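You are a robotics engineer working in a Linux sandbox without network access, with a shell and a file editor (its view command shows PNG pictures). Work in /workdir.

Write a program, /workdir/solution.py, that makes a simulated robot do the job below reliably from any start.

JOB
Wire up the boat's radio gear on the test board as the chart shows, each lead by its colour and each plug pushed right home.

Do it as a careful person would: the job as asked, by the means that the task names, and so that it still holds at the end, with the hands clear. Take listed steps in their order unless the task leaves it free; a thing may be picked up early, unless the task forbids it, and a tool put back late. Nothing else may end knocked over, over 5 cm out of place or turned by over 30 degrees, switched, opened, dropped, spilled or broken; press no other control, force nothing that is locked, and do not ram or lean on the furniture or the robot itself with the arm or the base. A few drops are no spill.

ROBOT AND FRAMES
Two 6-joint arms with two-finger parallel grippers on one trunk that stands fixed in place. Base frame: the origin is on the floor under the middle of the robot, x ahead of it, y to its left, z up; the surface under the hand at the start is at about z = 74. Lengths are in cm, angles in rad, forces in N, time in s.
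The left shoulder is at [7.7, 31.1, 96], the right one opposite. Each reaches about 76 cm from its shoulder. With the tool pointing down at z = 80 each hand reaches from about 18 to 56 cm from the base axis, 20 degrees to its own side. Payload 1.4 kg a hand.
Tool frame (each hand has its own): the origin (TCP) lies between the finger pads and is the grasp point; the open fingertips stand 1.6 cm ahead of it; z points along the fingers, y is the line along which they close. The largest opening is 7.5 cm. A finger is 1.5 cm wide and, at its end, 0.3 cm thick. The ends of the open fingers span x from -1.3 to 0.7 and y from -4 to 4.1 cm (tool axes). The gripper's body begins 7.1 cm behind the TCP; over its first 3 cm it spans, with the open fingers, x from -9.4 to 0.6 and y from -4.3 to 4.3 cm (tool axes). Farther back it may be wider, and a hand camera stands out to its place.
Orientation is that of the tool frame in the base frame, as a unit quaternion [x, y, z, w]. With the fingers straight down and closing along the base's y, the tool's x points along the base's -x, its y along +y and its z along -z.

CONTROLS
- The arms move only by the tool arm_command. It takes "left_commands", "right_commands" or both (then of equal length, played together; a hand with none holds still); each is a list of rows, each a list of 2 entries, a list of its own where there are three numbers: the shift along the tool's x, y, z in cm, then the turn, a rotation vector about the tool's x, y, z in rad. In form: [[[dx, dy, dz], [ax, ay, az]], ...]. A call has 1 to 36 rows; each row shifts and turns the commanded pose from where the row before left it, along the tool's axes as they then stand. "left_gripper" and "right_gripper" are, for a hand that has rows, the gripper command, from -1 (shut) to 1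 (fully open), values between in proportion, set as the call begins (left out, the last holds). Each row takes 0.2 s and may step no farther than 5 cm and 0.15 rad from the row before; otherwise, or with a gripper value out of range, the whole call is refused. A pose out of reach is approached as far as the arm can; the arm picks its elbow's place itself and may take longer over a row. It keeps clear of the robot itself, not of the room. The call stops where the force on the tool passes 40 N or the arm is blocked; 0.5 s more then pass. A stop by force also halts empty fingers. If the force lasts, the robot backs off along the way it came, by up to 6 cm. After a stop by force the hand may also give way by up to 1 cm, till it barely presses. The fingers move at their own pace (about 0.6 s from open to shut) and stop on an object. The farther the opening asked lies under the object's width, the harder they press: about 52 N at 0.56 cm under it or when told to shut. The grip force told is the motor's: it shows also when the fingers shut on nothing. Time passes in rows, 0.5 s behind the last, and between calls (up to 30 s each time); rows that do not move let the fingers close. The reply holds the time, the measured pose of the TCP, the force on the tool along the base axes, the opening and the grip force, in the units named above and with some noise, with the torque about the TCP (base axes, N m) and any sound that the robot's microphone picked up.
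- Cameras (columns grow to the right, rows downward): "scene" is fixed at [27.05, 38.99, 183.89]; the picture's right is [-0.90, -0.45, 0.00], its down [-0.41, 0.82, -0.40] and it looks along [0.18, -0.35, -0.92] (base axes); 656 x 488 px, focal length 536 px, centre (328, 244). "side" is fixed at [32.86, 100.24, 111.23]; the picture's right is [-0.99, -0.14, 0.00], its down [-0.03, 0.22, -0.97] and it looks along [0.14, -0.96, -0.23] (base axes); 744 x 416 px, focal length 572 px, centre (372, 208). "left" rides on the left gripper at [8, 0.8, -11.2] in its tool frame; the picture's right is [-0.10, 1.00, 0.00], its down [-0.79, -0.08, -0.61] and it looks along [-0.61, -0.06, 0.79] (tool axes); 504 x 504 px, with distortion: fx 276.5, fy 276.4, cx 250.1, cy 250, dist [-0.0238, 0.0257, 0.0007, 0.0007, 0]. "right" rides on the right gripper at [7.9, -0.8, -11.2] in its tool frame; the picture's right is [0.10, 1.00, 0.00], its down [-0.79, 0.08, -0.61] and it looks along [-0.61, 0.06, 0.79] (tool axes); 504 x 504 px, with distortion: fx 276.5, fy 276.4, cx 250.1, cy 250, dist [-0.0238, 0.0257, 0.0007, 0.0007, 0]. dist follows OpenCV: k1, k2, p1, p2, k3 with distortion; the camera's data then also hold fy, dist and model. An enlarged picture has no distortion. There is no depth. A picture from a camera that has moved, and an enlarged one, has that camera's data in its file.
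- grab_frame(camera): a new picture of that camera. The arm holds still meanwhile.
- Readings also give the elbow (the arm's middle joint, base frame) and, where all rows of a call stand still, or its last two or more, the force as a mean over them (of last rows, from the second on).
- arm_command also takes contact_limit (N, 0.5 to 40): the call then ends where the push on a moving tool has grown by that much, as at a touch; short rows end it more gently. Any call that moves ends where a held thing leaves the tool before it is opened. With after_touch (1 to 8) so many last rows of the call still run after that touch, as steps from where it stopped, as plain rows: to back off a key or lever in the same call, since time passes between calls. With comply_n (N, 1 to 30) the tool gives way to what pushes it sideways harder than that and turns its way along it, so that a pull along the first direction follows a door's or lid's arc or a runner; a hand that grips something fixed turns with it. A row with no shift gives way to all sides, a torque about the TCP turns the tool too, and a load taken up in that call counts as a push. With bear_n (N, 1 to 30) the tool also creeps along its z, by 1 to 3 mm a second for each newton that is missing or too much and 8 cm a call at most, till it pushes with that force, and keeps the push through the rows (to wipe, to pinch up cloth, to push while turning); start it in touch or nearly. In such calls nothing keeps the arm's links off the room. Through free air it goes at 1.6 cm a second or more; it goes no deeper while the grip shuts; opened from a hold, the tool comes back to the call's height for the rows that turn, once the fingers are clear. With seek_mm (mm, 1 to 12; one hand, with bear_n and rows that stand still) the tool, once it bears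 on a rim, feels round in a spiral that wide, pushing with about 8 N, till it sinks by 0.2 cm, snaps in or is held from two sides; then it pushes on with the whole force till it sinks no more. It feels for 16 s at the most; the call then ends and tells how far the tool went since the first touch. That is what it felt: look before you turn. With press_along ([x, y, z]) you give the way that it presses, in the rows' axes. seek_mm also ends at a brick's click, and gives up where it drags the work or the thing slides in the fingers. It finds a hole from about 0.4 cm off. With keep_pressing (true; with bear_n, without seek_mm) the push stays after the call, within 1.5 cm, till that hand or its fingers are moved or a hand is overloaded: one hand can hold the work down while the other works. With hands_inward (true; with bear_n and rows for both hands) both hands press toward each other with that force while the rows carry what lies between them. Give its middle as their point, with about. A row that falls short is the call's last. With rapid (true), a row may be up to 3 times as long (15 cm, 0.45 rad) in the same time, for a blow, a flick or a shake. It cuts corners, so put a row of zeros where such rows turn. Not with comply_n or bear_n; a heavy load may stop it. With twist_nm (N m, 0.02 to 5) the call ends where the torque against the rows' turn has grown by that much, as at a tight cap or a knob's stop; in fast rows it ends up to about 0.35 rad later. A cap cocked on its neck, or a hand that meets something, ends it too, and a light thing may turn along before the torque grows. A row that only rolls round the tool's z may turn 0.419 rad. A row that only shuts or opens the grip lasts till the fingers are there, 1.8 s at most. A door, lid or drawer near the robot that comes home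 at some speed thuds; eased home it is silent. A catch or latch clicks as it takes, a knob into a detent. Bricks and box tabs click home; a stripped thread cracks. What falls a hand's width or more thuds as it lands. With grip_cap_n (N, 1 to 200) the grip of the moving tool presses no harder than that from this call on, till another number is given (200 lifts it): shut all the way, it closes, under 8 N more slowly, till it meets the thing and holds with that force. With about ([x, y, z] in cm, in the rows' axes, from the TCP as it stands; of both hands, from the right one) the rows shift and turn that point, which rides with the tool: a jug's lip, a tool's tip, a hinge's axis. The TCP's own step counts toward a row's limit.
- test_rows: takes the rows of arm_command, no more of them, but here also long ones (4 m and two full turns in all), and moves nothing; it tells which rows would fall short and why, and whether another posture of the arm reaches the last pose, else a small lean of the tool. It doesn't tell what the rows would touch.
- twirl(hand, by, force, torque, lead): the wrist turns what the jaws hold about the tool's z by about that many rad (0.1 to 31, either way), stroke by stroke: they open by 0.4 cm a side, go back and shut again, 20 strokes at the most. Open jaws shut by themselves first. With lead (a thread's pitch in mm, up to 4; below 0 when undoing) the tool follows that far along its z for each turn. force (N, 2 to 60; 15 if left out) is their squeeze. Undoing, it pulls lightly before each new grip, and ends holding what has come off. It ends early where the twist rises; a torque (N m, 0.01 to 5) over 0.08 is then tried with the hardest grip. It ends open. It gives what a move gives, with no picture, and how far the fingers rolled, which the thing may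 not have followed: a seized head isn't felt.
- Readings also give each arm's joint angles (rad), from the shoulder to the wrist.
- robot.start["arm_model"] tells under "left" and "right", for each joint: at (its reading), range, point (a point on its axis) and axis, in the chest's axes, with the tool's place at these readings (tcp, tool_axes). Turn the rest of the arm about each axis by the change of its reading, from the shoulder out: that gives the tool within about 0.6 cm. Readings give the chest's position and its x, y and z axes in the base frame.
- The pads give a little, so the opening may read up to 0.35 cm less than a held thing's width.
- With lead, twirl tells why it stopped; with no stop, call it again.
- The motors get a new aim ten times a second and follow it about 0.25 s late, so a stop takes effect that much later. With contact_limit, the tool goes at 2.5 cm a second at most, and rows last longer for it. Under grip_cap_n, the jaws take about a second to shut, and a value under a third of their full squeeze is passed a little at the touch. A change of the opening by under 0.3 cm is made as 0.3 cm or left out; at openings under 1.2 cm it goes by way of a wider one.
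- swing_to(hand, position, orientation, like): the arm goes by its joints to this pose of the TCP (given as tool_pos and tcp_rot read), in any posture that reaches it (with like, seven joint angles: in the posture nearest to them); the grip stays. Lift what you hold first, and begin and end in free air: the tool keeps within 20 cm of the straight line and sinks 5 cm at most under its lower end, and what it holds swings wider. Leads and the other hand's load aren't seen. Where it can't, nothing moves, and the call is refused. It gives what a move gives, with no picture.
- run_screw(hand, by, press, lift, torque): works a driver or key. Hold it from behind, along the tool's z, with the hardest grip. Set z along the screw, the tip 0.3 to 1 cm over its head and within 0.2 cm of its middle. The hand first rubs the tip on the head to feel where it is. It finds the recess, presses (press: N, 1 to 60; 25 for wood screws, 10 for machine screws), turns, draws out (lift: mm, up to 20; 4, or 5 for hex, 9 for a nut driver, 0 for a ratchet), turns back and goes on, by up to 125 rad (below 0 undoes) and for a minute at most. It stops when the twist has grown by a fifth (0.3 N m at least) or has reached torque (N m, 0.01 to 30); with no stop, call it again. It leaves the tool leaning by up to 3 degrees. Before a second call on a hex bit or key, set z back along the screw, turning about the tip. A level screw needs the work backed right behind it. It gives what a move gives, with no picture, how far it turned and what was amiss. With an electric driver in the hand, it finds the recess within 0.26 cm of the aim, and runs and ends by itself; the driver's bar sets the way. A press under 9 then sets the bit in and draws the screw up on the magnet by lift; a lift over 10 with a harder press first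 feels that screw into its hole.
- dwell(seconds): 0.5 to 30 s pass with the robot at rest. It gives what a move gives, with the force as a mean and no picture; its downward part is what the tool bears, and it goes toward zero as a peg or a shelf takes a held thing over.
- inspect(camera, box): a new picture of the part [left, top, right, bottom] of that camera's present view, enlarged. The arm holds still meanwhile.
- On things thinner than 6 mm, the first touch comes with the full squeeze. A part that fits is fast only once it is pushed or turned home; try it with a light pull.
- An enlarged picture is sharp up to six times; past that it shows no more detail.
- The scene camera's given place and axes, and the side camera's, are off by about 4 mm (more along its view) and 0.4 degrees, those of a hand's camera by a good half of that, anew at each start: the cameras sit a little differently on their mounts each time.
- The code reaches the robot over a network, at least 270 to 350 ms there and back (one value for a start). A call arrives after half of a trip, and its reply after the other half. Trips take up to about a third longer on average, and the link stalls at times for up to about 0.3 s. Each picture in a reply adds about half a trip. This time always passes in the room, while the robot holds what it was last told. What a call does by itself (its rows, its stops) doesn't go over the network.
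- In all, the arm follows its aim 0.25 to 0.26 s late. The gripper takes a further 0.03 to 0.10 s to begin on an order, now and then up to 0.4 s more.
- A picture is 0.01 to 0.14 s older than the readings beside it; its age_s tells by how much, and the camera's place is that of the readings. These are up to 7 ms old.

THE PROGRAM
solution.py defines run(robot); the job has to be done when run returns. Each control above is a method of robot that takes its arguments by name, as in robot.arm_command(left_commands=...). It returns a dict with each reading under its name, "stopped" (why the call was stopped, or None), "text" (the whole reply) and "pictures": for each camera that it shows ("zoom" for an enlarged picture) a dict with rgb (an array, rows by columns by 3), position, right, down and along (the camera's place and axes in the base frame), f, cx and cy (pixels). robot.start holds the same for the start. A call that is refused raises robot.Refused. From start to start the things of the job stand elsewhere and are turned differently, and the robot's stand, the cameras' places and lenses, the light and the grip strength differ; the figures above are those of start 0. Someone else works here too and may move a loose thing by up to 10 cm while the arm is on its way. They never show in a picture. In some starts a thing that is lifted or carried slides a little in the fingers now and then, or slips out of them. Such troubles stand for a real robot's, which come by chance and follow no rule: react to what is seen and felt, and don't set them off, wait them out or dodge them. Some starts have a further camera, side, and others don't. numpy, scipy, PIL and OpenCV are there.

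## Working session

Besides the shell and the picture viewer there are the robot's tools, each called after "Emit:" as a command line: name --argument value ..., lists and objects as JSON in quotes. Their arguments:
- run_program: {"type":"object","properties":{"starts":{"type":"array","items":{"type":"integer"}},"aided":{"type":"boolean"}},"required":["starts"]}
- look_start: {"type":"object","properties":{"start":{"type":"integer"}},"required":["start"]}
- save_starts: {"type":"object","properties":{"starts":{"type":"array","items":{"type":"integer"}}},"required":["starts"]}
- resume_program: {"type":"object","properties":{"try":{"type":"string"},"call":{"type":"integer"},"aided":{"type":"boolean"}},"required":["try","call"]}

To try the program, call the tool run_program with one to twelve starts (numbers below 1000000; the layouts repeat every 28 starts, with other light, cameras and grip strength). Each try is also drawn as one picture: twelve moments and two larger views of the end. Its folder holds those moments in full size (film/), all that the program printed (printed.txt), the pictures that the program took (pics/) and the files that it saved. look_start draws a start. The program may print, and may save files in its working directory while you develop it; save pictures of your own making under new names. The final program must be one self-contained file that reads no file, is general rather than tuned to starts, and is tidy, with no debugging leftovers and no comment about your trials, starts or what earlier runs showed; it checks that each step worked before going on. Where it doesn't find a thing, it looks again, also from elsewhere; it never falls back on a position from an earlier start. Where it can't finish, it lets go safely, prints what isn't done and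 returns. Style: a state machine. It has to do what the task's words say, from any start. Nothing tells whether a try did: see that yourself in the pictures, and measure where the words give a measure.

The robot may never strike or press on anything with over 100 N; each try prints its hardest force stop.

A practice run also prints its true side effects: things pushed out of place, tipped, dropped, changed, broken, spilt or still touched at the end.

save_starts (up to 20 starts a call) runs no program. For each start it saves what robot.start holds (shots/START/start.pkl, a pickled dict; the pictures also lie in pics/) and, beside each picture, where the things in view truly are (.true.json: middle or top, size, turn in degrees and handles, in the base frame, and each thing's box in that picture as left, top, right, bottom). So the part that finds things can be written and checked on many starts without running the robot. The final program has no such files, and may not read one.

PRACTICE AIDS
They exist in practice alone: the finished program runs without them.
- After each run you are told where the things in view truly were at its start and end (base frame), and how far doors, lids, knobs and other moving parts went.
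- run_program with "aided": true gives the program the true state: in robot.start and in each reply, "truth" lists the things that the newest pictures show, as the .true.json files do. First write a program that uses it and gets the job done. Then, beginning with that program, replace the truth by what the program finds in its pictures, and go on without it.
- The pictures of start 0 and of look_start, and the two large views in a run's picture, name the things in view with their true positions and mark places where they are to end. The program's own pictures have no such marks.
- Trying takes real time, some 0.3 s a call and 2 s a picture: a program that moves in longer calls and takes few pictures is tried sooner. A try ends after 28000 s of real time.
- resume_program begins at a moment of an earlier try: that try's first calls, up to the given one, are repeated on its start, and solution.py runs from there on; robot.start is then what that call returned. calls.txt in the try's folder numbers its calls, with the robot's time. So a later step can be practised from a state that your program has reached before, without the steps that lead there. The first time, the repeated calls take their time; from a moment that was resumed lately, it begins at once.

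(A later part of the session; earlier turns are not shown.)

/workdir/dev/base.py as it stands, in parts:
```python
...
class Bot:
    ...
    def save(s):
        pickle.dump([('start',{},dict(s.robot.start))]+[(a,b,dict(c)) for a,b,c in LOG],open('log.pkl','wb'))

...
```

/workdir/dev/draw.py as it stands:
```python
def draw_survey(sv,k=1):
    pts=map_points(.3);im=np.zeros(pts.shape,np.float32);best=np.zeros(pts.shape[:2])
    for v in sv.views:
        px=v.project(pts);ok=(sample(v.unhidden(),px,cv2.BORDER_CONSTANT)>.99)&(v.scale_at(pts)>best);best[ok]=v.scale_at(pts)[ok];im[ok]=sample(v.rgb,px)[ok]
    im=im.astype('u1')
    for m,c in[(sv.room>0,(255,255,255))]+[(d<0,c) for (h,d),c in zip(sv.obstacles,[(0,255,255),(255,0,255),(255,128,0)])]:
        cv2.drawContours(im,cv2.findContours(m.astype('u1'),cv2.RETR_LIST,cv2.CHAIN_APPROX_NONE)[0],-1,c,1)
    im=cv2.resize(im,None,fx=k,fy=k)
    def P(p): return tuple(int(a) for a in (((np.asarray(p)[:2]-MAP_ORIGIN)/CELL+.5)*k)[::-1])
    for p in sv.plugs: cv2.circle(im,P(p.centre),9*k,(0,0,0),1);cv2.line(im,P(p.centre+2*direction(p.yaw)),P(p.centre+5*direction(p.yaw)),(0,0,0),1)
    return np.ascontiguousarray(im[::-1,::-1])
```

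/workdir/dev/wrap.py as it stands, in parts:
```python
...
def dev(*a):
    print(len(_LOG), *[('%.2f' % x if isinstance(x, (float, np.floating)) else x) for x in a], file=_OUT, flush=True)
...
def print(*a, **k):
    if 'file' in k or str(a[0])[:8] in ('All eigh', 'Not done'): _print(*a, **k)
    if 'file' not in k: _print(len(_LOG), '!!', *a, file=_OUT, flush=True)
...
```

Emit:
run_program --starts '[25,16,21,4]'

```text
start 25: the program ran to its end; ended at 121 s after 72 calls; force stops 1, the hardest at 40 N; side effects: none; picture: runs/034_start25/film.png
truly, at the start (base frame, cm): green lead middle [61.5, 25.1, 74.3]; green plug middle [43.2, 25.1, 74.6], turned 90.0 degrees; green plug middle [79.8, 25.2, 74.6], turned -90.0 degrees; blue lead middle [38.9, -11.1, 74.2]; blue plug middle [35.1, 6.8, 74.6], turned 12.0 degrees; blue plug middle [42.7, -29.0, 74.6], turned -168.0 degrees; yellow lead middle [34.5, 6.7, 74.2]; yellow plug middle [35.0, 27.3, 74.6], turned -1.0 degrees; yellow plug middle [34.2, -13.9, 74.6], turned 179.0 degrees; red lead middle [51.1, -34.9, 74.2]; red plug middle [33.1, -32.4, 74.6], turned 82.0 degrees; red plug middle [68.9, -37.5, 74.6], turned -98.0 degrees; radio test board middle [54.4, 0.7, 80.4], turned -91.0 degrees; scrap tray middle [33.5, 41.0, 75.4], turned -90.0 degrees
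truly, at the end (base frame, cm): green lead middle [50.8, 27.0, 76.1]; green plug middle [44.2, 24.6, 74.6], turned -70.0 degrees; green plug middle [62.3, 24.3, 74.6], turned -88.0 degrees; blue lead middle [38.9, -11.1, 74.2]; blue plug middle [35.1, 6.7, 74.6], turned 13.0 degrees; blue plug middle [43.1, -29.0, 74.6], turned -165.0 degrees; yellow lead middle [34.5, 6.7, 74.2]; yellow plug middle [35.0, 27.3, 74.6], turned -1.0 degrees; yellow plug middle [34.2, -13.9, 74.6], turned 179.0 degrees; red lead middle [40.5, -23.1, 74.5]; red plug middle [39.7, -27.2, 74.6], turned -120.0 degrees; red plug middle [52.7, -32.0, 74.6], turned 60.0 degrees; scrap tray middle [33.5, 41.0, 75.4], turned -90.0 degrees; radio test board middle [53.5, 1.0, 80.4], turned -89.0 degrees; launch hull middle [47.0, 55.0, 79.0], turned -90.0 degrees; motor clamp middle [31.8, 57.0, 74.5], turned -95.0 degrees
Not done: blue (2 not home), yellow (2 not home), green (2 not home), red (2 not home)

start 16: the program ran to its end; ended at 120 s after 71 calls; force stops 0; side effects: none; picture: runs/034_start16/film.png
truly, at the start (base frame, cm): green lead middle [59.1, 26.1, 74.2]; green plug middle [40.8, 25.7, 74.6], turned 91.0 degrees; green plug middle [77.3, 26.3, 74.6], turned -89.0 degrees; blue lead middle [41.8, 0.1, 74.2]; blue plug middle [42.7, 18.4, 74.6], turned -3.0 degrees; blue plug middle [41.0, -18.1, 74.6], turned 177.0 degrees; yellow lead middle [36.2, -3.3, 74.2]; yellow plug middle [38.8, 17.1, 74.6], turned -7.0 degrees; yellow plug middle [33.8, -23.7, 74.6], turned 173.0 degrees; red lead middle [55.2, -28.1, 74.2]; red plug middle [37.4, -30.7, 74.6], turned 97.0 degrees; red plug middle [73.1, -25.5, 74.6], turned -82.0 degrees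; radio test board middle [53.5, -1.6, 80.4], turned -96.0 degrees; scrap tray middle [38.5, 41.0, 75.4], turned -90.0 degrees
truly, at the end (base frame, cm): green lead middle [42.5, 28.7, 76.3]; green plug middle [40.4, 23.1, 74.6], turned 35.0 degrees; green plug middle [50.1, 36.7, 74.6], turned 156.0 degrees; blue lead middle [41.8, 0.1, 74.2]; blue plug middle [42.7, 18.4, 74.6], turned -3.0 degrees; blue plug middle [41.0, -18.1, 74.6], turned 177.0 degrees; yellow lead middle [36.2, -3.3, 74.2]; yellow plug middle [38.7, 17.1, 74.6], turned -7.0 degrees; yellow plug middle [33.7, -23.7, 74.6], turned 173.0 degrees; red lead middle [36.3, -19.1, 74.7]; red plug middle [38.8, -21.3, 74.6], turned 2.0 degrees; red plug middle [45.6, -29.5, 74.6], turned 51.0 degrees; scrap tray middle [38.5, 41.0, 75.4], turned -90.0 degrees; radio test board middle [52.0, -1.6, 80.2], turned -99.0 degrees; motor clamp middle [36.8, 57.0, 74.5], turned -95.0 degrees; thumb nut middle [42.3, 57.0, 74.8], turned 0.0 degrees
Not done: blue (2 not home), yellow (2 not home), green (2 not home), red (2 not home)

start 21: the program ran to its end; ended at 110 s after 65 calls; force stops 0; side effects: none; picture: runs/034_start21/film.png
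truly, at the start (base frame, cm): green lead middle [48.0, 25.9, 74.2]; green plug middle [29.7, 26.3, 74.6], turned 89.0 degrees; green plug middle [66.3, 25.4, 74.6], turned -91.0 degrees; blue lead middle [37.8, -3.1, 74.2]; blue plug middle [36.6, 15.1, 74.6], turned 4.0 degrees; blue plug middle [39.0, -21.4, 74.6], turned -176.0 degrees; yellow lead middle [29.2, -7.5, 74.2]; yellow plug middle [29.9, 13.1, 74.6], turned -2.0 degrees; yellow plug middle [28.5, -28.0, 74.6], turned 178.0 degrees; red lead middle [53.9, -33.7, 74.2]; red plug middle [35.9, -35.5, 74.6], turned 96.0 degrees; red plug middle [71.8, -31.7, 74.6], turned -84.0 degrees; radio test board middle [50.2, -7.7, 80.3], turned -97.0 degrees; scrap tray middle [33.5, 36.0, 75.4], turned -90.0 degrees
truly, at the end (base frame, cm): green lead middle [42.6, 19.6, 74.5]; green plug middle [31.3, 26.8, 74.6], turned -4.0 degrees; green plug middle [59.4, 23.9, 74.6], turned -68.0 degrees; blue lead middle [37.8, -3.1, 74.2]; blue plug middle [36.6, 15.1, 74.6], turned 4.0 degrees; blue plug middle [39.0, -21.4, 74.6], turned -176.0 degrees; yellow lead middle [29.2, -7.5, 74.2]; yellow plug middle [29.9, 13.1, 74.6], turned -2.0 degrees; yellow plug middle [28.5, -28.0, 74.6], turned 178.0 degrees; red lead middle [37.3, -25.8, 75.5]; red plug middle [35.4, -9.0, 74.6], turned -163.0 degrees; red plug middle [47.6, -38.6, 74.9], turned 17.0 degrees; scrap tray middle [33.5, 36.0, 75.4], turned -90.0 degrees; radio test board middle [48.4, -7.7, 80.2], turned -101.0 degrees; motor clamp middle [31.8, 52.0, 74.5], turned -95.0 degrees; launch hull middle [47.0, 50.0, 79.0], turned -90.0 degrees
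Not done: blue (2 not home), yellow (2 not home), green (2 not home), red (2 not home)

start 4: the program ran to its end; ended at 126 s after 75 calls; force stops 0; side effects: none; picture: runs/034_start4/film.png
truly, at the start (base frame, cm): green lead middle [53.8, 19.8, 74.2]; green plug middle [35.5, 20.0, 74.6], turned 89.0 degrees; green plug middle [72.1, 19.5, 74.6], turned -91.0 degrees; blue lead middle [37.2, -9.4, 74.2]; blue plug middle [37.9, 8.9, 74.6], turned -2.0 degrees; blue plug middle [36.6, -27.7, 74.6], turned 178.0 degrees; yellow lead middle [31.3, -16.0, 74.2]; yellow plug middle [31.8, 4.6, 74.6], turned -1.0 degrees; yellow plug middle [31.0, -36.5, 74.6], turned 179.0 degrees; red lead middle [53.8, -36.6, 74.2]; red plug middle [35.8, -35.8, 74.6], turned 88.0 degrees; red plug middle [71.9, -37.3, 74.6], turned -92.0 degrees; radio test board middle [52.4, -10.2, 80.3], turned -89.0 degrees; scrap tray middle [33.5, 31.0, 75.4], turned -90.0 degrees; wiring chart middle [69.7, -4.7, 87.3], turned -89.0 degrees
truly, at the end (base frame, cm): green lead middle [36.7, 12.0, 74.5]; green plug middle [35.4, 15.3, 74.6], turned -56.0 degrees; green plug middle [49.3, 21.6, 74.6], turned -46.0 degrees; blue lead middle [37.2, -9.4, 74.2]; blue plug middle [37.9, 8.9, 74.6], turned -2.0 degrees; blue plug middle [36.6, -27.7, 74.6], turned 178.0 degrees; yellow lead middle [31.3, -16.0, 74.2]; yellow plug middle [31.8, 4.6, 74.6], turned -1.0 degrees; yellow plug middle [31.0, -36.5, 74.6], turned 179.0 degrees; red lead middle [42.1, -29.6, 75.2]; red plug middle [38.4, -32.5, 74.8], turned -166.0 degrees; red plug middle [47.7, -43.1, 74.7], turned 53.0 degrees; scrap tray middle [33.5, 31.0, 75.4], turned -90.0 degrees;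 radio test board middle [50.6, -10.2, 80.2], turned -93.0 degrees; motor clamp middle [31.8, 47.0, 74.5], turned -95.0 degrees; launch hull middle [47.0, 45.0, 79.0], turned -90.0 degrees
Not done: blue (2 not home), yellow (2 not home), green (2 not home), red (2 not home)
```

```bash
cd /workdir && cat > dev/tows.py <<'EOF'
import sys,re
for run in sys.argv[1:]:
    print('\n##',run,end='')
    for l in open(f'/workdir/runs/{run}/dev.txt'):
        w=l.split()
        if len(w)<2: continue
        if w[1]=='TASK': print('\n',w[0],w[2],end=': ')
        if w[1]=='tow':
            n=[float(x) for x in re.findall(r'-?\d+\.?\d*',l)][1:]
            print('%.1f'%n[0]+('@%d,%d,%d F%d,%d,%d'%tuple(n[1:]) if n[0]>2.0 and len(n)>3 else ''),end=' ')
        if w[1] in('!!','STOPPED'): print('|',' '.join(w[1:8]),end=' ')
EOF
python dev/tows.py 034_start25 034_start16 034_start21 034_start4; python - <<'EOF'
from PIL import Image;import numpy as np
R=[np.hstack([np.array(Image.open(f'/workdir/runs/034_start{s}/map{i:02d}.png'))[0:240,40:520] for i in range(3)]) for s in (25,16,21,4)]
Image.fromarray(np.vstack(R)).save('/workdir/v/t.png')
EOF
```

```text
## 034_start25
 5 green: 3.7@-8,26,5 F4,-4,-11 4.3@-9,28,10 F1,-4,-9 4.8@-8,29,15 F0,-1,-9 6.0@-7,29,20 F0,-1,-9 7.0@-7,29,21 F1,-2,-12 | !! lay_down: the lead is caught 
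 20 green: 5.6@-4,30,20 F-3,0,-2 | !! lay_down: the lead is caught 
 22 green: 1.9 2.4@-2,30,12 F-3,0,0 3.7@-1,30,12 F0,0,0 | !! lay_down: the lead is caught 
 26 green: 1.2 1.8 2.0 
 37 red: | STOPPED arm_command stopped in row 1 (right 1.0 1.2 1.3 0.8 0.5 1.3 1.2 1.0 0.6 0.8 0.8 0.9 1.0 1.1 1.2 1.3 | !! Not done: blue (2 not home), 
## 034_start16
 5 green: 2.3@-11,29,8 F4,-2,-7 3.4@-11,30,12 F4,-3,-10 4.7@-9,30,16 F2,-1,-9 6.1@-7,30,20 F1,-2,-10 6.9@-6,30,21 F0,-1,-12 2.9@-10,30,25 F4,-2,-6 1.9 1.0 0.6 0.9 0.8 0.8 1.2 1.1 0.7 0.3 
 38 red: 1.6 1.9 1.0 1.4 1.2 1.3 1.2 0.4 0.7 0.6 0.6 0.7 1.2 0.9 0.3 | !! Not done: blue (2 not home), 
## 034_start21
 5 green: 1.0 0.8 0.8 0.8 0.7 0.6 0.4 0.6 0.6 0.7 
 33 red: 1.8 0.7 1.1 0.7 1.3 1.2 0.2 0.8 0.6 0.7 1.3 1.2 0.6 0.4 | !! Not done: blue (2 not home), 
## 034_start4
 5 green: 1.0 1.2 1.2 1.4 1.1 1.1 1.2 1.2 0.5 0.7 0.7 0.7 0.7 0.8 1.1 0.8 0.3 0.3 0.4 
 42 red: 1.8 1.9 1.2 1.7 1.5 1.3 1.4 1.3 0.3 0.6 0.9 0.7 0.6 0.9 1.4 1.1 | !! Not done: blue (2 not home), 
```

View /workdir/v/t.png

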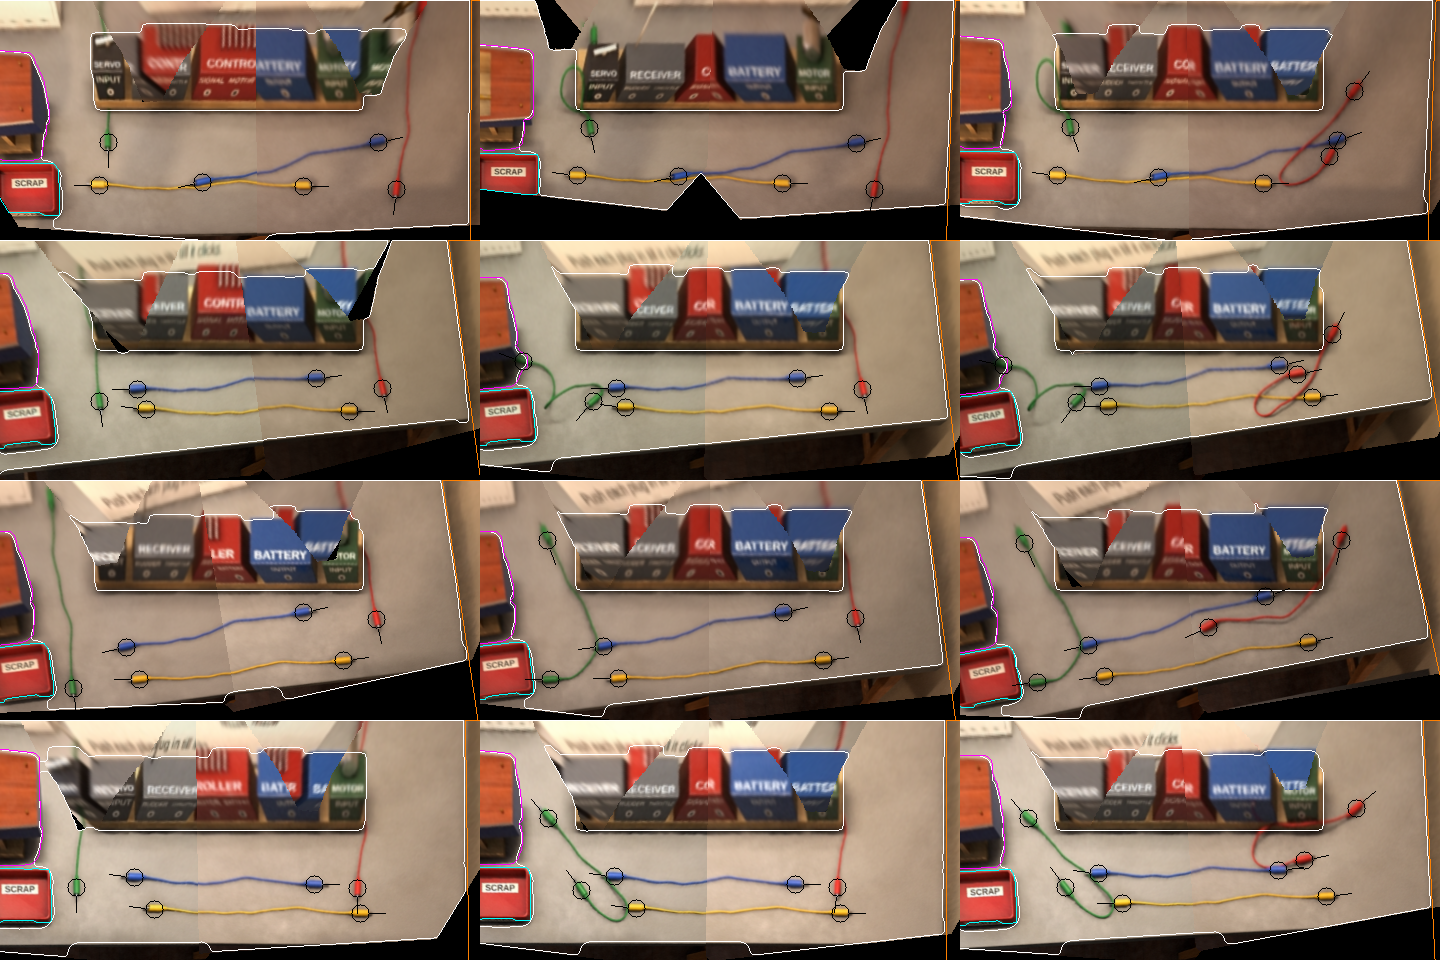

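```bash
cd /workdir && wc -l src/*.py && cat build.sh && cat /tmp/peel.py
```

```text
  186 src/a_geometry.py
  612 src/b_vision.py
  187 src/c_arms.py
  401 src/d_plan.py
  430 src/e_job.py
 1816 total
#!/bin/bash
# build.sh [final] | [RESUME_PKL]
cd /workdir
if [ "$1" = final ]; then cat src/*.py | grep -v '# dev$' > solution.py
else (cat src/*.py; echo "DEV_RESUME='$1'; DEV_FULL=${FULL:-False}; DEV_PEEK=${PEEK:-False}"; cat dev/draw.py dev/wrap.py $EXTRA) > solution.py; fi
python -m py_compile solution.py
def _choose(self):
    self.rounds += 1
    if self.rounds > 2: return None
    self.task = Lead(self.survey, self.rig, ('green', 'red')[self.rounds - 1]).next_task(4, [])
    if not self.task: return self.choose
    dev_task(self.task)
    return self.take
Job.choose = _choose
```

```bash
cd /workdir && cat src/e_job.py
```

```text
# ---------------------------------------------------------------------------- the job
LOOKOUTS = [(-21, 24, 27), (-21, 15, 29), (-17, 31, 29), (-24, 9, 30)]      # of the left hand
MOST_ROUNDS = 45
FAIR_COST = 4.0       # a plug that is more awkward to take than this is laid out anew first
PUSH_FORCES = (15, 18, 21, 24, 27)
HOLD_FORCE = 22
MOST_STRAIN = 17.0    # how far the steadying hand may be aimed beyond the board's top
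MOST_TOWING_LAG = 3.5     # a hand that trails its aim by more than this is held back by the lead
MOST_PEELING_LAG = 7.0
AIM_OFFSETS = [(0, 0.25), (0, 0.5), (0.25, 0.35), (-0.25, 0.35), (0, 0)]   # y and z


class Job:
    """The state machine. Each state is a method that returns the next state."""

    def __init__(self, robot):
        self.rig = Rig(robot)
        self.seated = {}          # socket: colour of the plug that is home in it
        self.survey = None
        self.task = None
        self.carrying = False
        self.hold = None          # the held plug's frame in the hand's
        self.holding = None       # the pose of the hand that steadies the board
        self.socket = None        # where the socket was last sighted
        self.lag = 0.0
        self.misses = 0           # of the held plug
        self.stumbles = 0         # since the last look over the table
        self.blind_looks = 0      # that showed nothing to do, in a row
        self.rounds = 0
        self.partings = 0
        self.origin = None        # where what the hand holds was taken from
        self.tried = []           # all tasks so far
        self.efforts = dict.fromkeys(CHART, 0)    # tasks since a lead's last plug went home

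    def run(self, state=None):
        state = state or self.look_over
        while state:
            dev_state(self, state)  # dev
            try:
                state = state()
            except Setback as setback:
                print(f'{state.__name__}: {setback}')
                self.stumbles += 1
                state = (None if state == self.finish else
                         self.recover if self.stumbles < 6 else self.finish)
        self.report()

    def report(self):
        missing = [f'{colour} ({sum(socket not in self.seated for socket in sockets)} not home)'
                   for colour, sockets in CHART.items() if not set(sockets) <= set(self.seated)]
        print('Not done: ' + ', '.join(missing) if missing else 'All eight plugs are home.')

    @property
    def arm(self):
        return self.task.grip.arm

    @property
    def helper(self):
        return self.rig.other(self.arm)

    # ------------------------------------------------------------------------ looking
    def park(self, arm):
        sign, board = SIDES[arm.side], self.rig.board
        aside = sign * max(34, 35 + sign * board[1, 3])
        arm.swing(inverse(board) @ hand_pose([28, aside, 101], 0, rad(15)))

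    def view_of_board(self, arm):
        view = arm.look()
        expected = view.tool
        share = fit_board(view, expected, 1) if self.survey else 0
        if share < 0.65:
            view.tool = expected
            search_board(view, 16, 0.35)
            share = fit_board(view, view.tool, 3)
        dev('view', arm.side, share)  # dev
        if share < 0.55:
            raise Setback('the board does not show')
        return view

    def look_over(self):
        """Looks at the board and the table with both hands."""
        rig = self.rig
        x, y, z = LOOKOUTS[(self.blind_looks + max(0, self.stumbles - 1)) % len(LOOKOUTS)]
        for arm in sorted(rig.arms, key=lambda arm: SIDES[arm.side] * arm.pose[1, 3]):
            arm.swing(hand_pose([x, y * SIDES[arm.side], z], 0, rad(15)))
            arm.opening = 0
        rig.play({arm: [arm.aim] * 4 for arm in rig.arms})
        views = [self.view_of_board(arm) for arm in rig.arms]

        def misfit(place):
            skews = [inverse(arm.reading) @ on_table(*place) @ view.tool
                     for arm, view in zip(rig.arms, views)]
            return np.concatenate([np.r_[(apply(skew, SKEW_PIVOT) - SKEW_PIVOT) / 0.5,
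                                         rotation_of(skew) / 0.05] for skew in skews])

        rig.board = on_table(*best_fit(misfit, [*rig.board[:2, 3], 0]))
        for arm, view in zip(rig.arms, views):
            arm.believe(view.tool)
        rig.walls.append(find_wall(views[1], rig.board))
        rig.wall = np.median(rig.walls)
        self.survey = Survey(views, self.seated, rig.board, rig.wall)
        self.seated, self.stumbles, self.task = dict(self.survey.seated), 0, None
        dev_survey(self)  # dev
        return self.choose

    def choose(self):
        """Picks the next task, lead by lead; a lead that gives trouble waits for the others.
        The long yellow lead is drawn aside first, so that it and the blue one do not get
        under each other's loops."""
        self.rounds += 1
        if len(self.seated) == 2 * len(CHART) or self.rounds > MOST_ROUNDS:
            return self.finish
        if self.partings < 3:
            self.task = Lead(self.survey, self.rig, 'yellow').parting_task()
            if self.task:
                dev_task(self.task)  # dev
                self.partings += 1
                return self.take
        for colour in sorted(CHART, key=lambda colour: self.efforts[colour] // 4):
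            if not set(CHART[colour]) <= set(self.seated):
                self.task = Lead(self.survey, self.rig, colour).next_task(
                    FAIR_COST + 1.5 * self.efforts[colour], self.tried)
                if self.task:
                    dev_task(self.task)  # dev
                    self.tried.append(self.task)
                    self.efforts[colour] += 1
                    self.blind_looks = 0
                    return self.take
        self.blind_looks += 1
        return self.look_over if self.blind_looks < 2 * len(LOOKOUTS) else self.finish

    # ------------------------------------------------------------------------ taking
    def find_below(self):
        """Where the piece lies that the hand hovers over; its height may be misjudged too."""
        piece = self.task.piece
        view = self.arm.look([piece.centre + UP * 0.8], 6)
        if piece.remainder:
            found = find_cord(view, piece)
            if found:
                return found
            raise Setback(f'the {piece.colour} cord is not where it was')
        offsets, fits = np.arange(-3, 3.1, 0.2), []
        for height in (0, 1.2, -1.2, 2.4):
            places = piece.centre + np.array([[x, y, height] for x in offsets for y in offsets])
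            for found in find_plugs(view, piece.colour, places)[:2]:
                state, share = fit_plug(view, piece.colour, np.r_[found.centre, found.yaw, 0],
                                        np.array([1, 1, 0.5, 0.3, 0.05]))
                if abs(wrap(state[3] - piece.yaw)) < 0.7:
                    fits.append((share, state))
            if fits and max(share for share, _ in fits) > 0.7:
                break
        share, state = max(fits, key=lambda fit: fit[0], default=(0, None))
        dev('hover', share, share and state[:3] - piece.centre, share and np.degrees([wrap(state[3] - piece.yaw), state[4]]))  # dev
        if share < 0.35:
            raise Setback(f'the {piece.colour} plug is not where it was')
        return Plug(piece.colour, state[:3], state[3])

    def take(self):
        arm, grip = self.arm, self.task.grip
        self.park(self.helper)
        goal = grip.onto(self.task.piece)
        arm.swing(lifted(goal, 16))
        arm.opening = grip.opening
        arm.move(lifted(goal, HOVER + 2))
        self.lag = arm.lag_at(lifted(goal, HOVER + 2))
        arm.move(lifted(goal, HOVER), step=1, lag=self.lag)
        self.task.piece = self.find_below()
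        grip = self.task.grip = grip.adapted(self.task.piece)
        goal = grip.onto(self.task.piece)
        for run in range(4):
            arm.move(lifted(goal, HOVER), lifted(goal, 1.8), step=1, lag=self.lag)
            self.lag = self.lag + arm.lag_at(lifted(goal, 1.8))
            error = np.linalg.norm((arm.pose - lifted(goal, 1.8))[:3, 3])
            dev('above', arm.pose[:3, 3] - lifted(goal, 1.8)[:3, 3])  # dev
            if error < 0.3 + 0.05 * run:
                break
        if error > 1:
            raise Setback('the hand does not get to the plug')
        for depth in (0.7, 1.3, 1.9)[bool(self.task.piece.remainder):]:
            arm.move(*[lifted(goal, height - depth) for height in (0, 0, 0.4)], step=0.5, lag=self.lag)
            dev('down', arm.pose[:3, 3] - goal[:3, 3], self.rig.reply[arm.side + '_contact_force'])  # dev
            if (arm.pose - goal)[2, 3] > 0.35 - depth:
                break
        try:
            arm.set_opening(0)
        except Stop:
            arm.set_opening(0)
        dev('shut', arm.pose[:3, 3] - goal[:3, 3], arm.width)  # dev
        least, most = (0.05, 0.45) if self.task.piece.remainder else (0.85, 1.3)
        if arm.width < most:
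            self.carrying = True
            self.origin = replace(self.task.piece, yaw=self.task.piece.yaw + grip.twist)
            arm.move(lifted(goal, 4), step=1.5, lag=self.lag)
        if not least < arm.width < most:
            raise Setback(f'the fingers have not got it alone (opening {arm.width} cm)')
        if self.task.spot:
            return self.lay_down
        self.hold = inverse(grip.pose(np.zeros(3), 0))
        if not self.check_hold():
            raise Setback('the plug does not show between the fingers')
        return self.carry

    @property
    def held_ends(self):
        """Where the two ends of the held plug are."""
        return apply(self.arm.pose @ self.hold, [-1.6 * EX, 2.2 * EX])

    def check_hold(self, view=None):
        """Measures how the plug sits in the fingers, and whether it can be plugged so.
        False if the picture does not tell."""
        arm, grip = self.arm, self.task.grip
        if not 0.85 < arm.width < 1.3:
            raise Setback(f'the fingers do not hold the plug alone (opening {arm.width} cm)')
        view = view or arm.look(self.held_ends, 1.2)
        pose, view.tool = view.tool, grip.pose(np.zeros(3), 0)
        last = view.tool @ self.hold
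        start = np.r_[last[:3, 3], np.arctan2(last[1, 0], last[0, 0]), np.arcsin(last[2, 0])]
        state, share = fit_plug(view, self.task.piece.colour, np.zeros(5),
                                np.array([0.6, 0.15, 0.2, 0.08, 0.15]), start, held=True)
        dev('hold', state[:3], np.degrees(state[3:]), share, arm.width)  # dev
        hold, view.tool = inverse(view.tool) @ plug_frame(state), pose
        if share < 0.35:
            return False
        if not (2.5 * max(0, state[4]) - 0.95 < state[0] < 1.0 and -0.22 < state[4] < 0.33):
            raise Setback('the plug sits badly in the fingers')
        self.hold = hold
        return True

    def lay_down(self):
        """Carries what the hand holds to its spot, and lets go of it on the table."""
        arm, task = self.arm, self.task
        poses = route(task.grip, task.piece, task.spot, task.summits)
        peeling = 2 * (len(task.summits) > 1)
        arm.tow(poses[:peeling], MOST_PEELING_LAG)
        arm.tow(poses[peeling:], MOST_TOWING_LAG)
        goal, lag = task.grip.pose(task.spot.centre, task.spot.yaw), arm.lag_at(poses[-1])
        arm.move(lifted(goal, 1.5), lifted(goal, -0.8), step=(1.5, 0.5), lag=lag)
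        dev('laid', arm.pose[:3, 3] - goal[:3, 3], arm.width, self.rig.reply[arm.side + '_contact_force'])  # dev
        if np.linalg.norm((arm.pose - goal)[:3, 3]) > 4:
            raise Setback('the hand does not get to the spot')
        arm.set_opening(2.8)
        self.carrying = False
        arm.move(lifted(goal, 3), lifted(goal, 15), step=(1, 3), lag=lag, rest=0)
        return self.look_over

    # ------------------------------------------------------------------------ plugging
    @property
    def pin(self):
        """The tip of the held plug's pin, in the hand's frame."""
        return apply(self.hold, EX * (BODY_LENGTH / 2 + PIN_LENGTH[self.task.piece.colour]))

    def facing(self, point):
        """The hand's pose that has the pin's tip at a point and square to the board."""
        upright = hand_pose(np.zeros(3), 0, self.task.grip.pitch)
        axis = upright[:3, :3] @ self.hold[:3, 0]
        return frame(point) @ turned(np.cross(axis, EX)) @ upright @ frame(-self.pin)

    def carry(self):
        arm = self.arm
        gate = self.facing([-GATE_GAP, self.task.socket, CARRY_HEIGHT])
        high = lifted(arm.pose, CARRY_HEIGHT - apply(arm.pose, self.pin)[2])
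        arm.move(high, frame(EX * min(0, -8 - high[0, 3])) @ high, gate, rest=3)
        return self.sight_board

    def sight_board(self):
        view = self.arm.look()
        share = refit_board(view, 0.5)
        dev('gate', share, view.tool[:3, 3] - self.arm.pose[:3, 3], np.degrees(rotation_of(view.tool @ inverse(self.arm.pose))))  # dev
        if share < 0.35:
            raise Setback('the board is not where it was')
        self.arm.believe(view.tool)
        self.check_hold()
        return self.steady_board

    def steady_board(self):
        """Sets the other hand's shut fingers on the board."""
        helper = self.helper
        self.holding = holding_pose(self.survey, helper, self.task.socket)
        helper.swing(lifted(self.holding, 11))
        helper.move(lifted(self.holding, 4), step=2)
        helper.move(lifted(self.holding, -0.7), step=1, lag=helper.lag_at(lifted(self.holding, 4)))
        dev('holder', apply(helper.pose, FINGER_HEEL) - apply(self.holding, FINGER_HEEL), apply(self.holding, FINGER_HEEL))  # dev
        self.socket, self.lag, self.misses = socket_point(self.task.socket), 0.0, 0
        return self.approach

    def pin_offset(self):
        return apply(self.arm.pose, self.pin) - self.socket

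    def sight_socket(self, span):
        """Measures the plug in the fingers and the socket's ring in one picture."""
        view = self.arm.look([*self.held_ends, self.socket - UP * span, self.socket + UP * span], 1.2 + span / 2)
        self.check_hold(view)
        centre, share = fit_ring(view, search_ring(view, self.socket, span) if span else self.socket)
        dev('ring', centre - socket_point(self.task.socket), share)  # dev
        if share > 0.27:
            self.socket = centre
        return share

    def approach(self):
        """Brings the pin before its socket, so that the ring shows between the fingers."""
        rise = (self.task.grip.pose(np.zeros(3), 0) @ self.hold)[2, 0]
        aside = [-RUN_UP_GAP, 0.3 * self.arm.camera_mount[1, 3], 3 * min(0, rise) - 0.1]
        for span, least in ((0.9, 0.5), (0.9, 0.45), (1.4, 0.4), (0.9, 0.3)):
            goal = self.facing(self.socket + aside)
            self.arm.move(frame(-EX * 1.5) @ goal, goal, step=(1.5, 0.5), lag=self.lag)
            self.lag = self.lag + self.arm.lag_at(goal)
            dev('first', self.pin_offset())  # dev
            if self.sight_socket(span) > least:
                return self.line_up
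        raise Setback('the socket does not show')

    @property
    def target(self):
        return self.socket + np.r_[0, AIM_OFFSETS[self.misses]]

    def line_up(self):
        """Runs the pin up to the socket, again and again, until it comes to rest before it."""
        arm, sighted = self.arm, False
        for run in range(10):
            goal = self.facing(self.target - EX * READY_GAP)
            arm.move(frame(EX * (READY_GAP - RUN_UP_GAP)) @ goal, goal, step=(0.7, 0.3), lag=self.lag)
            self.lag = self.lag + arm.lag_at(goal) * (0.9 if run < 2 else 0.6)
            if not sighted and np.linalg.norm((apply(arm.pose, self.pin) - self.target)[1:]) < 0.3:
                self.sight_socket(0)
                sighted = True
            error = apply(arm.pose, self.pin) - self.target
            dev('run', error)  # dev
            if sighted and np.linalg.norm(error[1:]) < 0.12 + 0.015 * run:
                return self.push_home
        raise Setback('the pin does not come to rest before its socket')

    def bearing(self):
        """What to add to the steadying hand's aim so that it bears on the board."""
        helper, heading = self.helper, unit(self.holding[:3, 2] * [1, 1, 0])
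        press = helper.push(self.holding, FINGER_HEEL, HOLD_FORCE * (-UP - 0.2 * heading - 0.1 * EX))
        strain = tool_pose(helper.side, helper.aim + press) - tool_pose(helper.side, helper.aim)
        return press * min(1, MOST_STRAIN / np.linalg.norm(strain[:3, 3]))

    def push_home(self):
        """Pushes, harder each time, while the other hand bears on the board, till it snaps.
        The hand rocks about the pin meanwhile, so that the pin does not jam."""
        arm, helper, colour = self.arm, self.helper, self.task.piece.colour
        tip = self.target + EX * 0.6
        goal = self.facing(tip)
        arm.move(goal, step=0.25, lag=arm.aim - arm.solve(self.facing(self.target - EX * READY_GAP)), rest=0)
        inside, steadying, press, rows = arm.aim, helper.aim, self.bearing(), np.arange(33)
        rocking = np.array([arm.solve(frame(tip) @ turned(rad([0, -3 - 3.5 * np.sin(phase), 2 * np.cos(phase)]))
                                      @ frame(-tip) @ goal) for phase in (rows - 8) * np.pi / 4]) - arm.solve(goal)
        for force in PUSH_FORCES:
            self.rig.heard = ''
            pushes = (rocking + arm.push(goal, self.pin, (EX - 0.1 * UP) * force)) \
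                * np.interp(rows, (0, 4, 11, 25, 32), (0, 0.2, 1, 1, 0))[:, None]
            presses = np.outer(np.interp(rows, (0, 7, 26, 32), (0, 1, 1, 0)), press)
            try:
                self.rig.play({arm: list(inside + pushes), helper: list(steadying + presses)})
            except Stop:
                self.rig.play({arm: [inside], helper: [steadying]})
            dev('push', force, self.pin_offset(), self.rig.heard, apply(helper.pose, FINGER_HEEL) - apply(self.holding, FINGER_HEEL))  # dev
            if 'snap' in self.rig.heard or 'click' in self.rig.heard:
                self.seated[self.task.socket], self.efforts[colour] = colour, 0
                return self.let_go
            depth = self.pin_offset()[0]
            if depth > PIN_LENGTH[colour] + 0.8:
                raise Setback('the board gives way')
            if depth < -0.5:
                sight = self.socket - apply(arm.pose, arm.camera_mount[:3, 3])
                self.socket = self.socket + sight * (depth + 0.2) / sight[0]
            if depth < 0.35:
                break
        self.misses += 1
        if self.misses == len(AIM_OFFSETS):
            raise Setback(f'the {colour} plug does not go home')
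        return self.approach

    def let_go(self):
        arm, pose = self.arm, self.arm.pose
        arm.move(pose, lag=self.lag, rest=0)
        arm.set_opening(2.6)
        self.carrying = False
        arm.move(frame([-0.6, 0, 3]) @ pose, frame([-4, 0, 15]) @ pose, step=(1, 3), lag=self.lag,
                 rest=0)
        self.helper.move(lifted(self.holding, 11), rest=0)
        self.holding = None
        return self.look_over

    # ------------------------------------------------------------------------ setbacks
    def back_off(self, arm, height):
        """Draws a hand back from the board's face, and lifts it."""
        pose = arm.pose
        if -7 < pose[0, 3] < 0.5 and abs(pose[1, 3]) < 27 and pose[2, 3] < SOCKET_HEIGHT + 3:
            pose = frame(EX * (-7 - pose[0, 3])) @ pose
        arm.move(pose, lifted(pose, max(0, height - pose[2, 3])), step=(1, 2.5))

    def recover(self):
        """Brings the hands clear; what a hand still holds is laid down in the open."""
        task = self.task
        self.carrying = self.carrying and self.arm.width > 0.05 and self.stumbles < 4
        if self.carrying:
            self.back_off(self.arm, 6)
        elif task:
            self.arm.set_opening(2.8)
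            self.back_off(self.arm, 16)
        if self.holding is not None:
            self.holding = None
            self.back_off(self.helper, 18)
        if not self.carrying:
            return self.look_over
        grip = replace(task.grip, twist=0.0)
        held = self.arm.pose @ inverse(grip.pose(np.zeros(3), 0))
        piece = Plug(task.piece.colour, np.r_[held[:2, 3], BODY_RADIUS],
                     np.arctan2(held[1, 0], held[0, 0]))
        lead = Lead(self.survey, self.rig, piece.colour)
        plan = not task.spot and lead.laying_task(piece, grip, lead.mate(task.piece))
        spot = plan.spot if plan else piece if task.spot is self.origin else self.origin
        self.task = Task(piece, grip, 0, spot=spot)
        dev_task(self.task)  # dev
        return self.lay_down

    def finish(self):
        for arm in self.rig.arms:
            if arm.width > 0.1:
                arm.set_opening(2.8)
            self.back_off(arm, 16)
            self.park(arm)


def run(robot):
    Job(robot).run()
```

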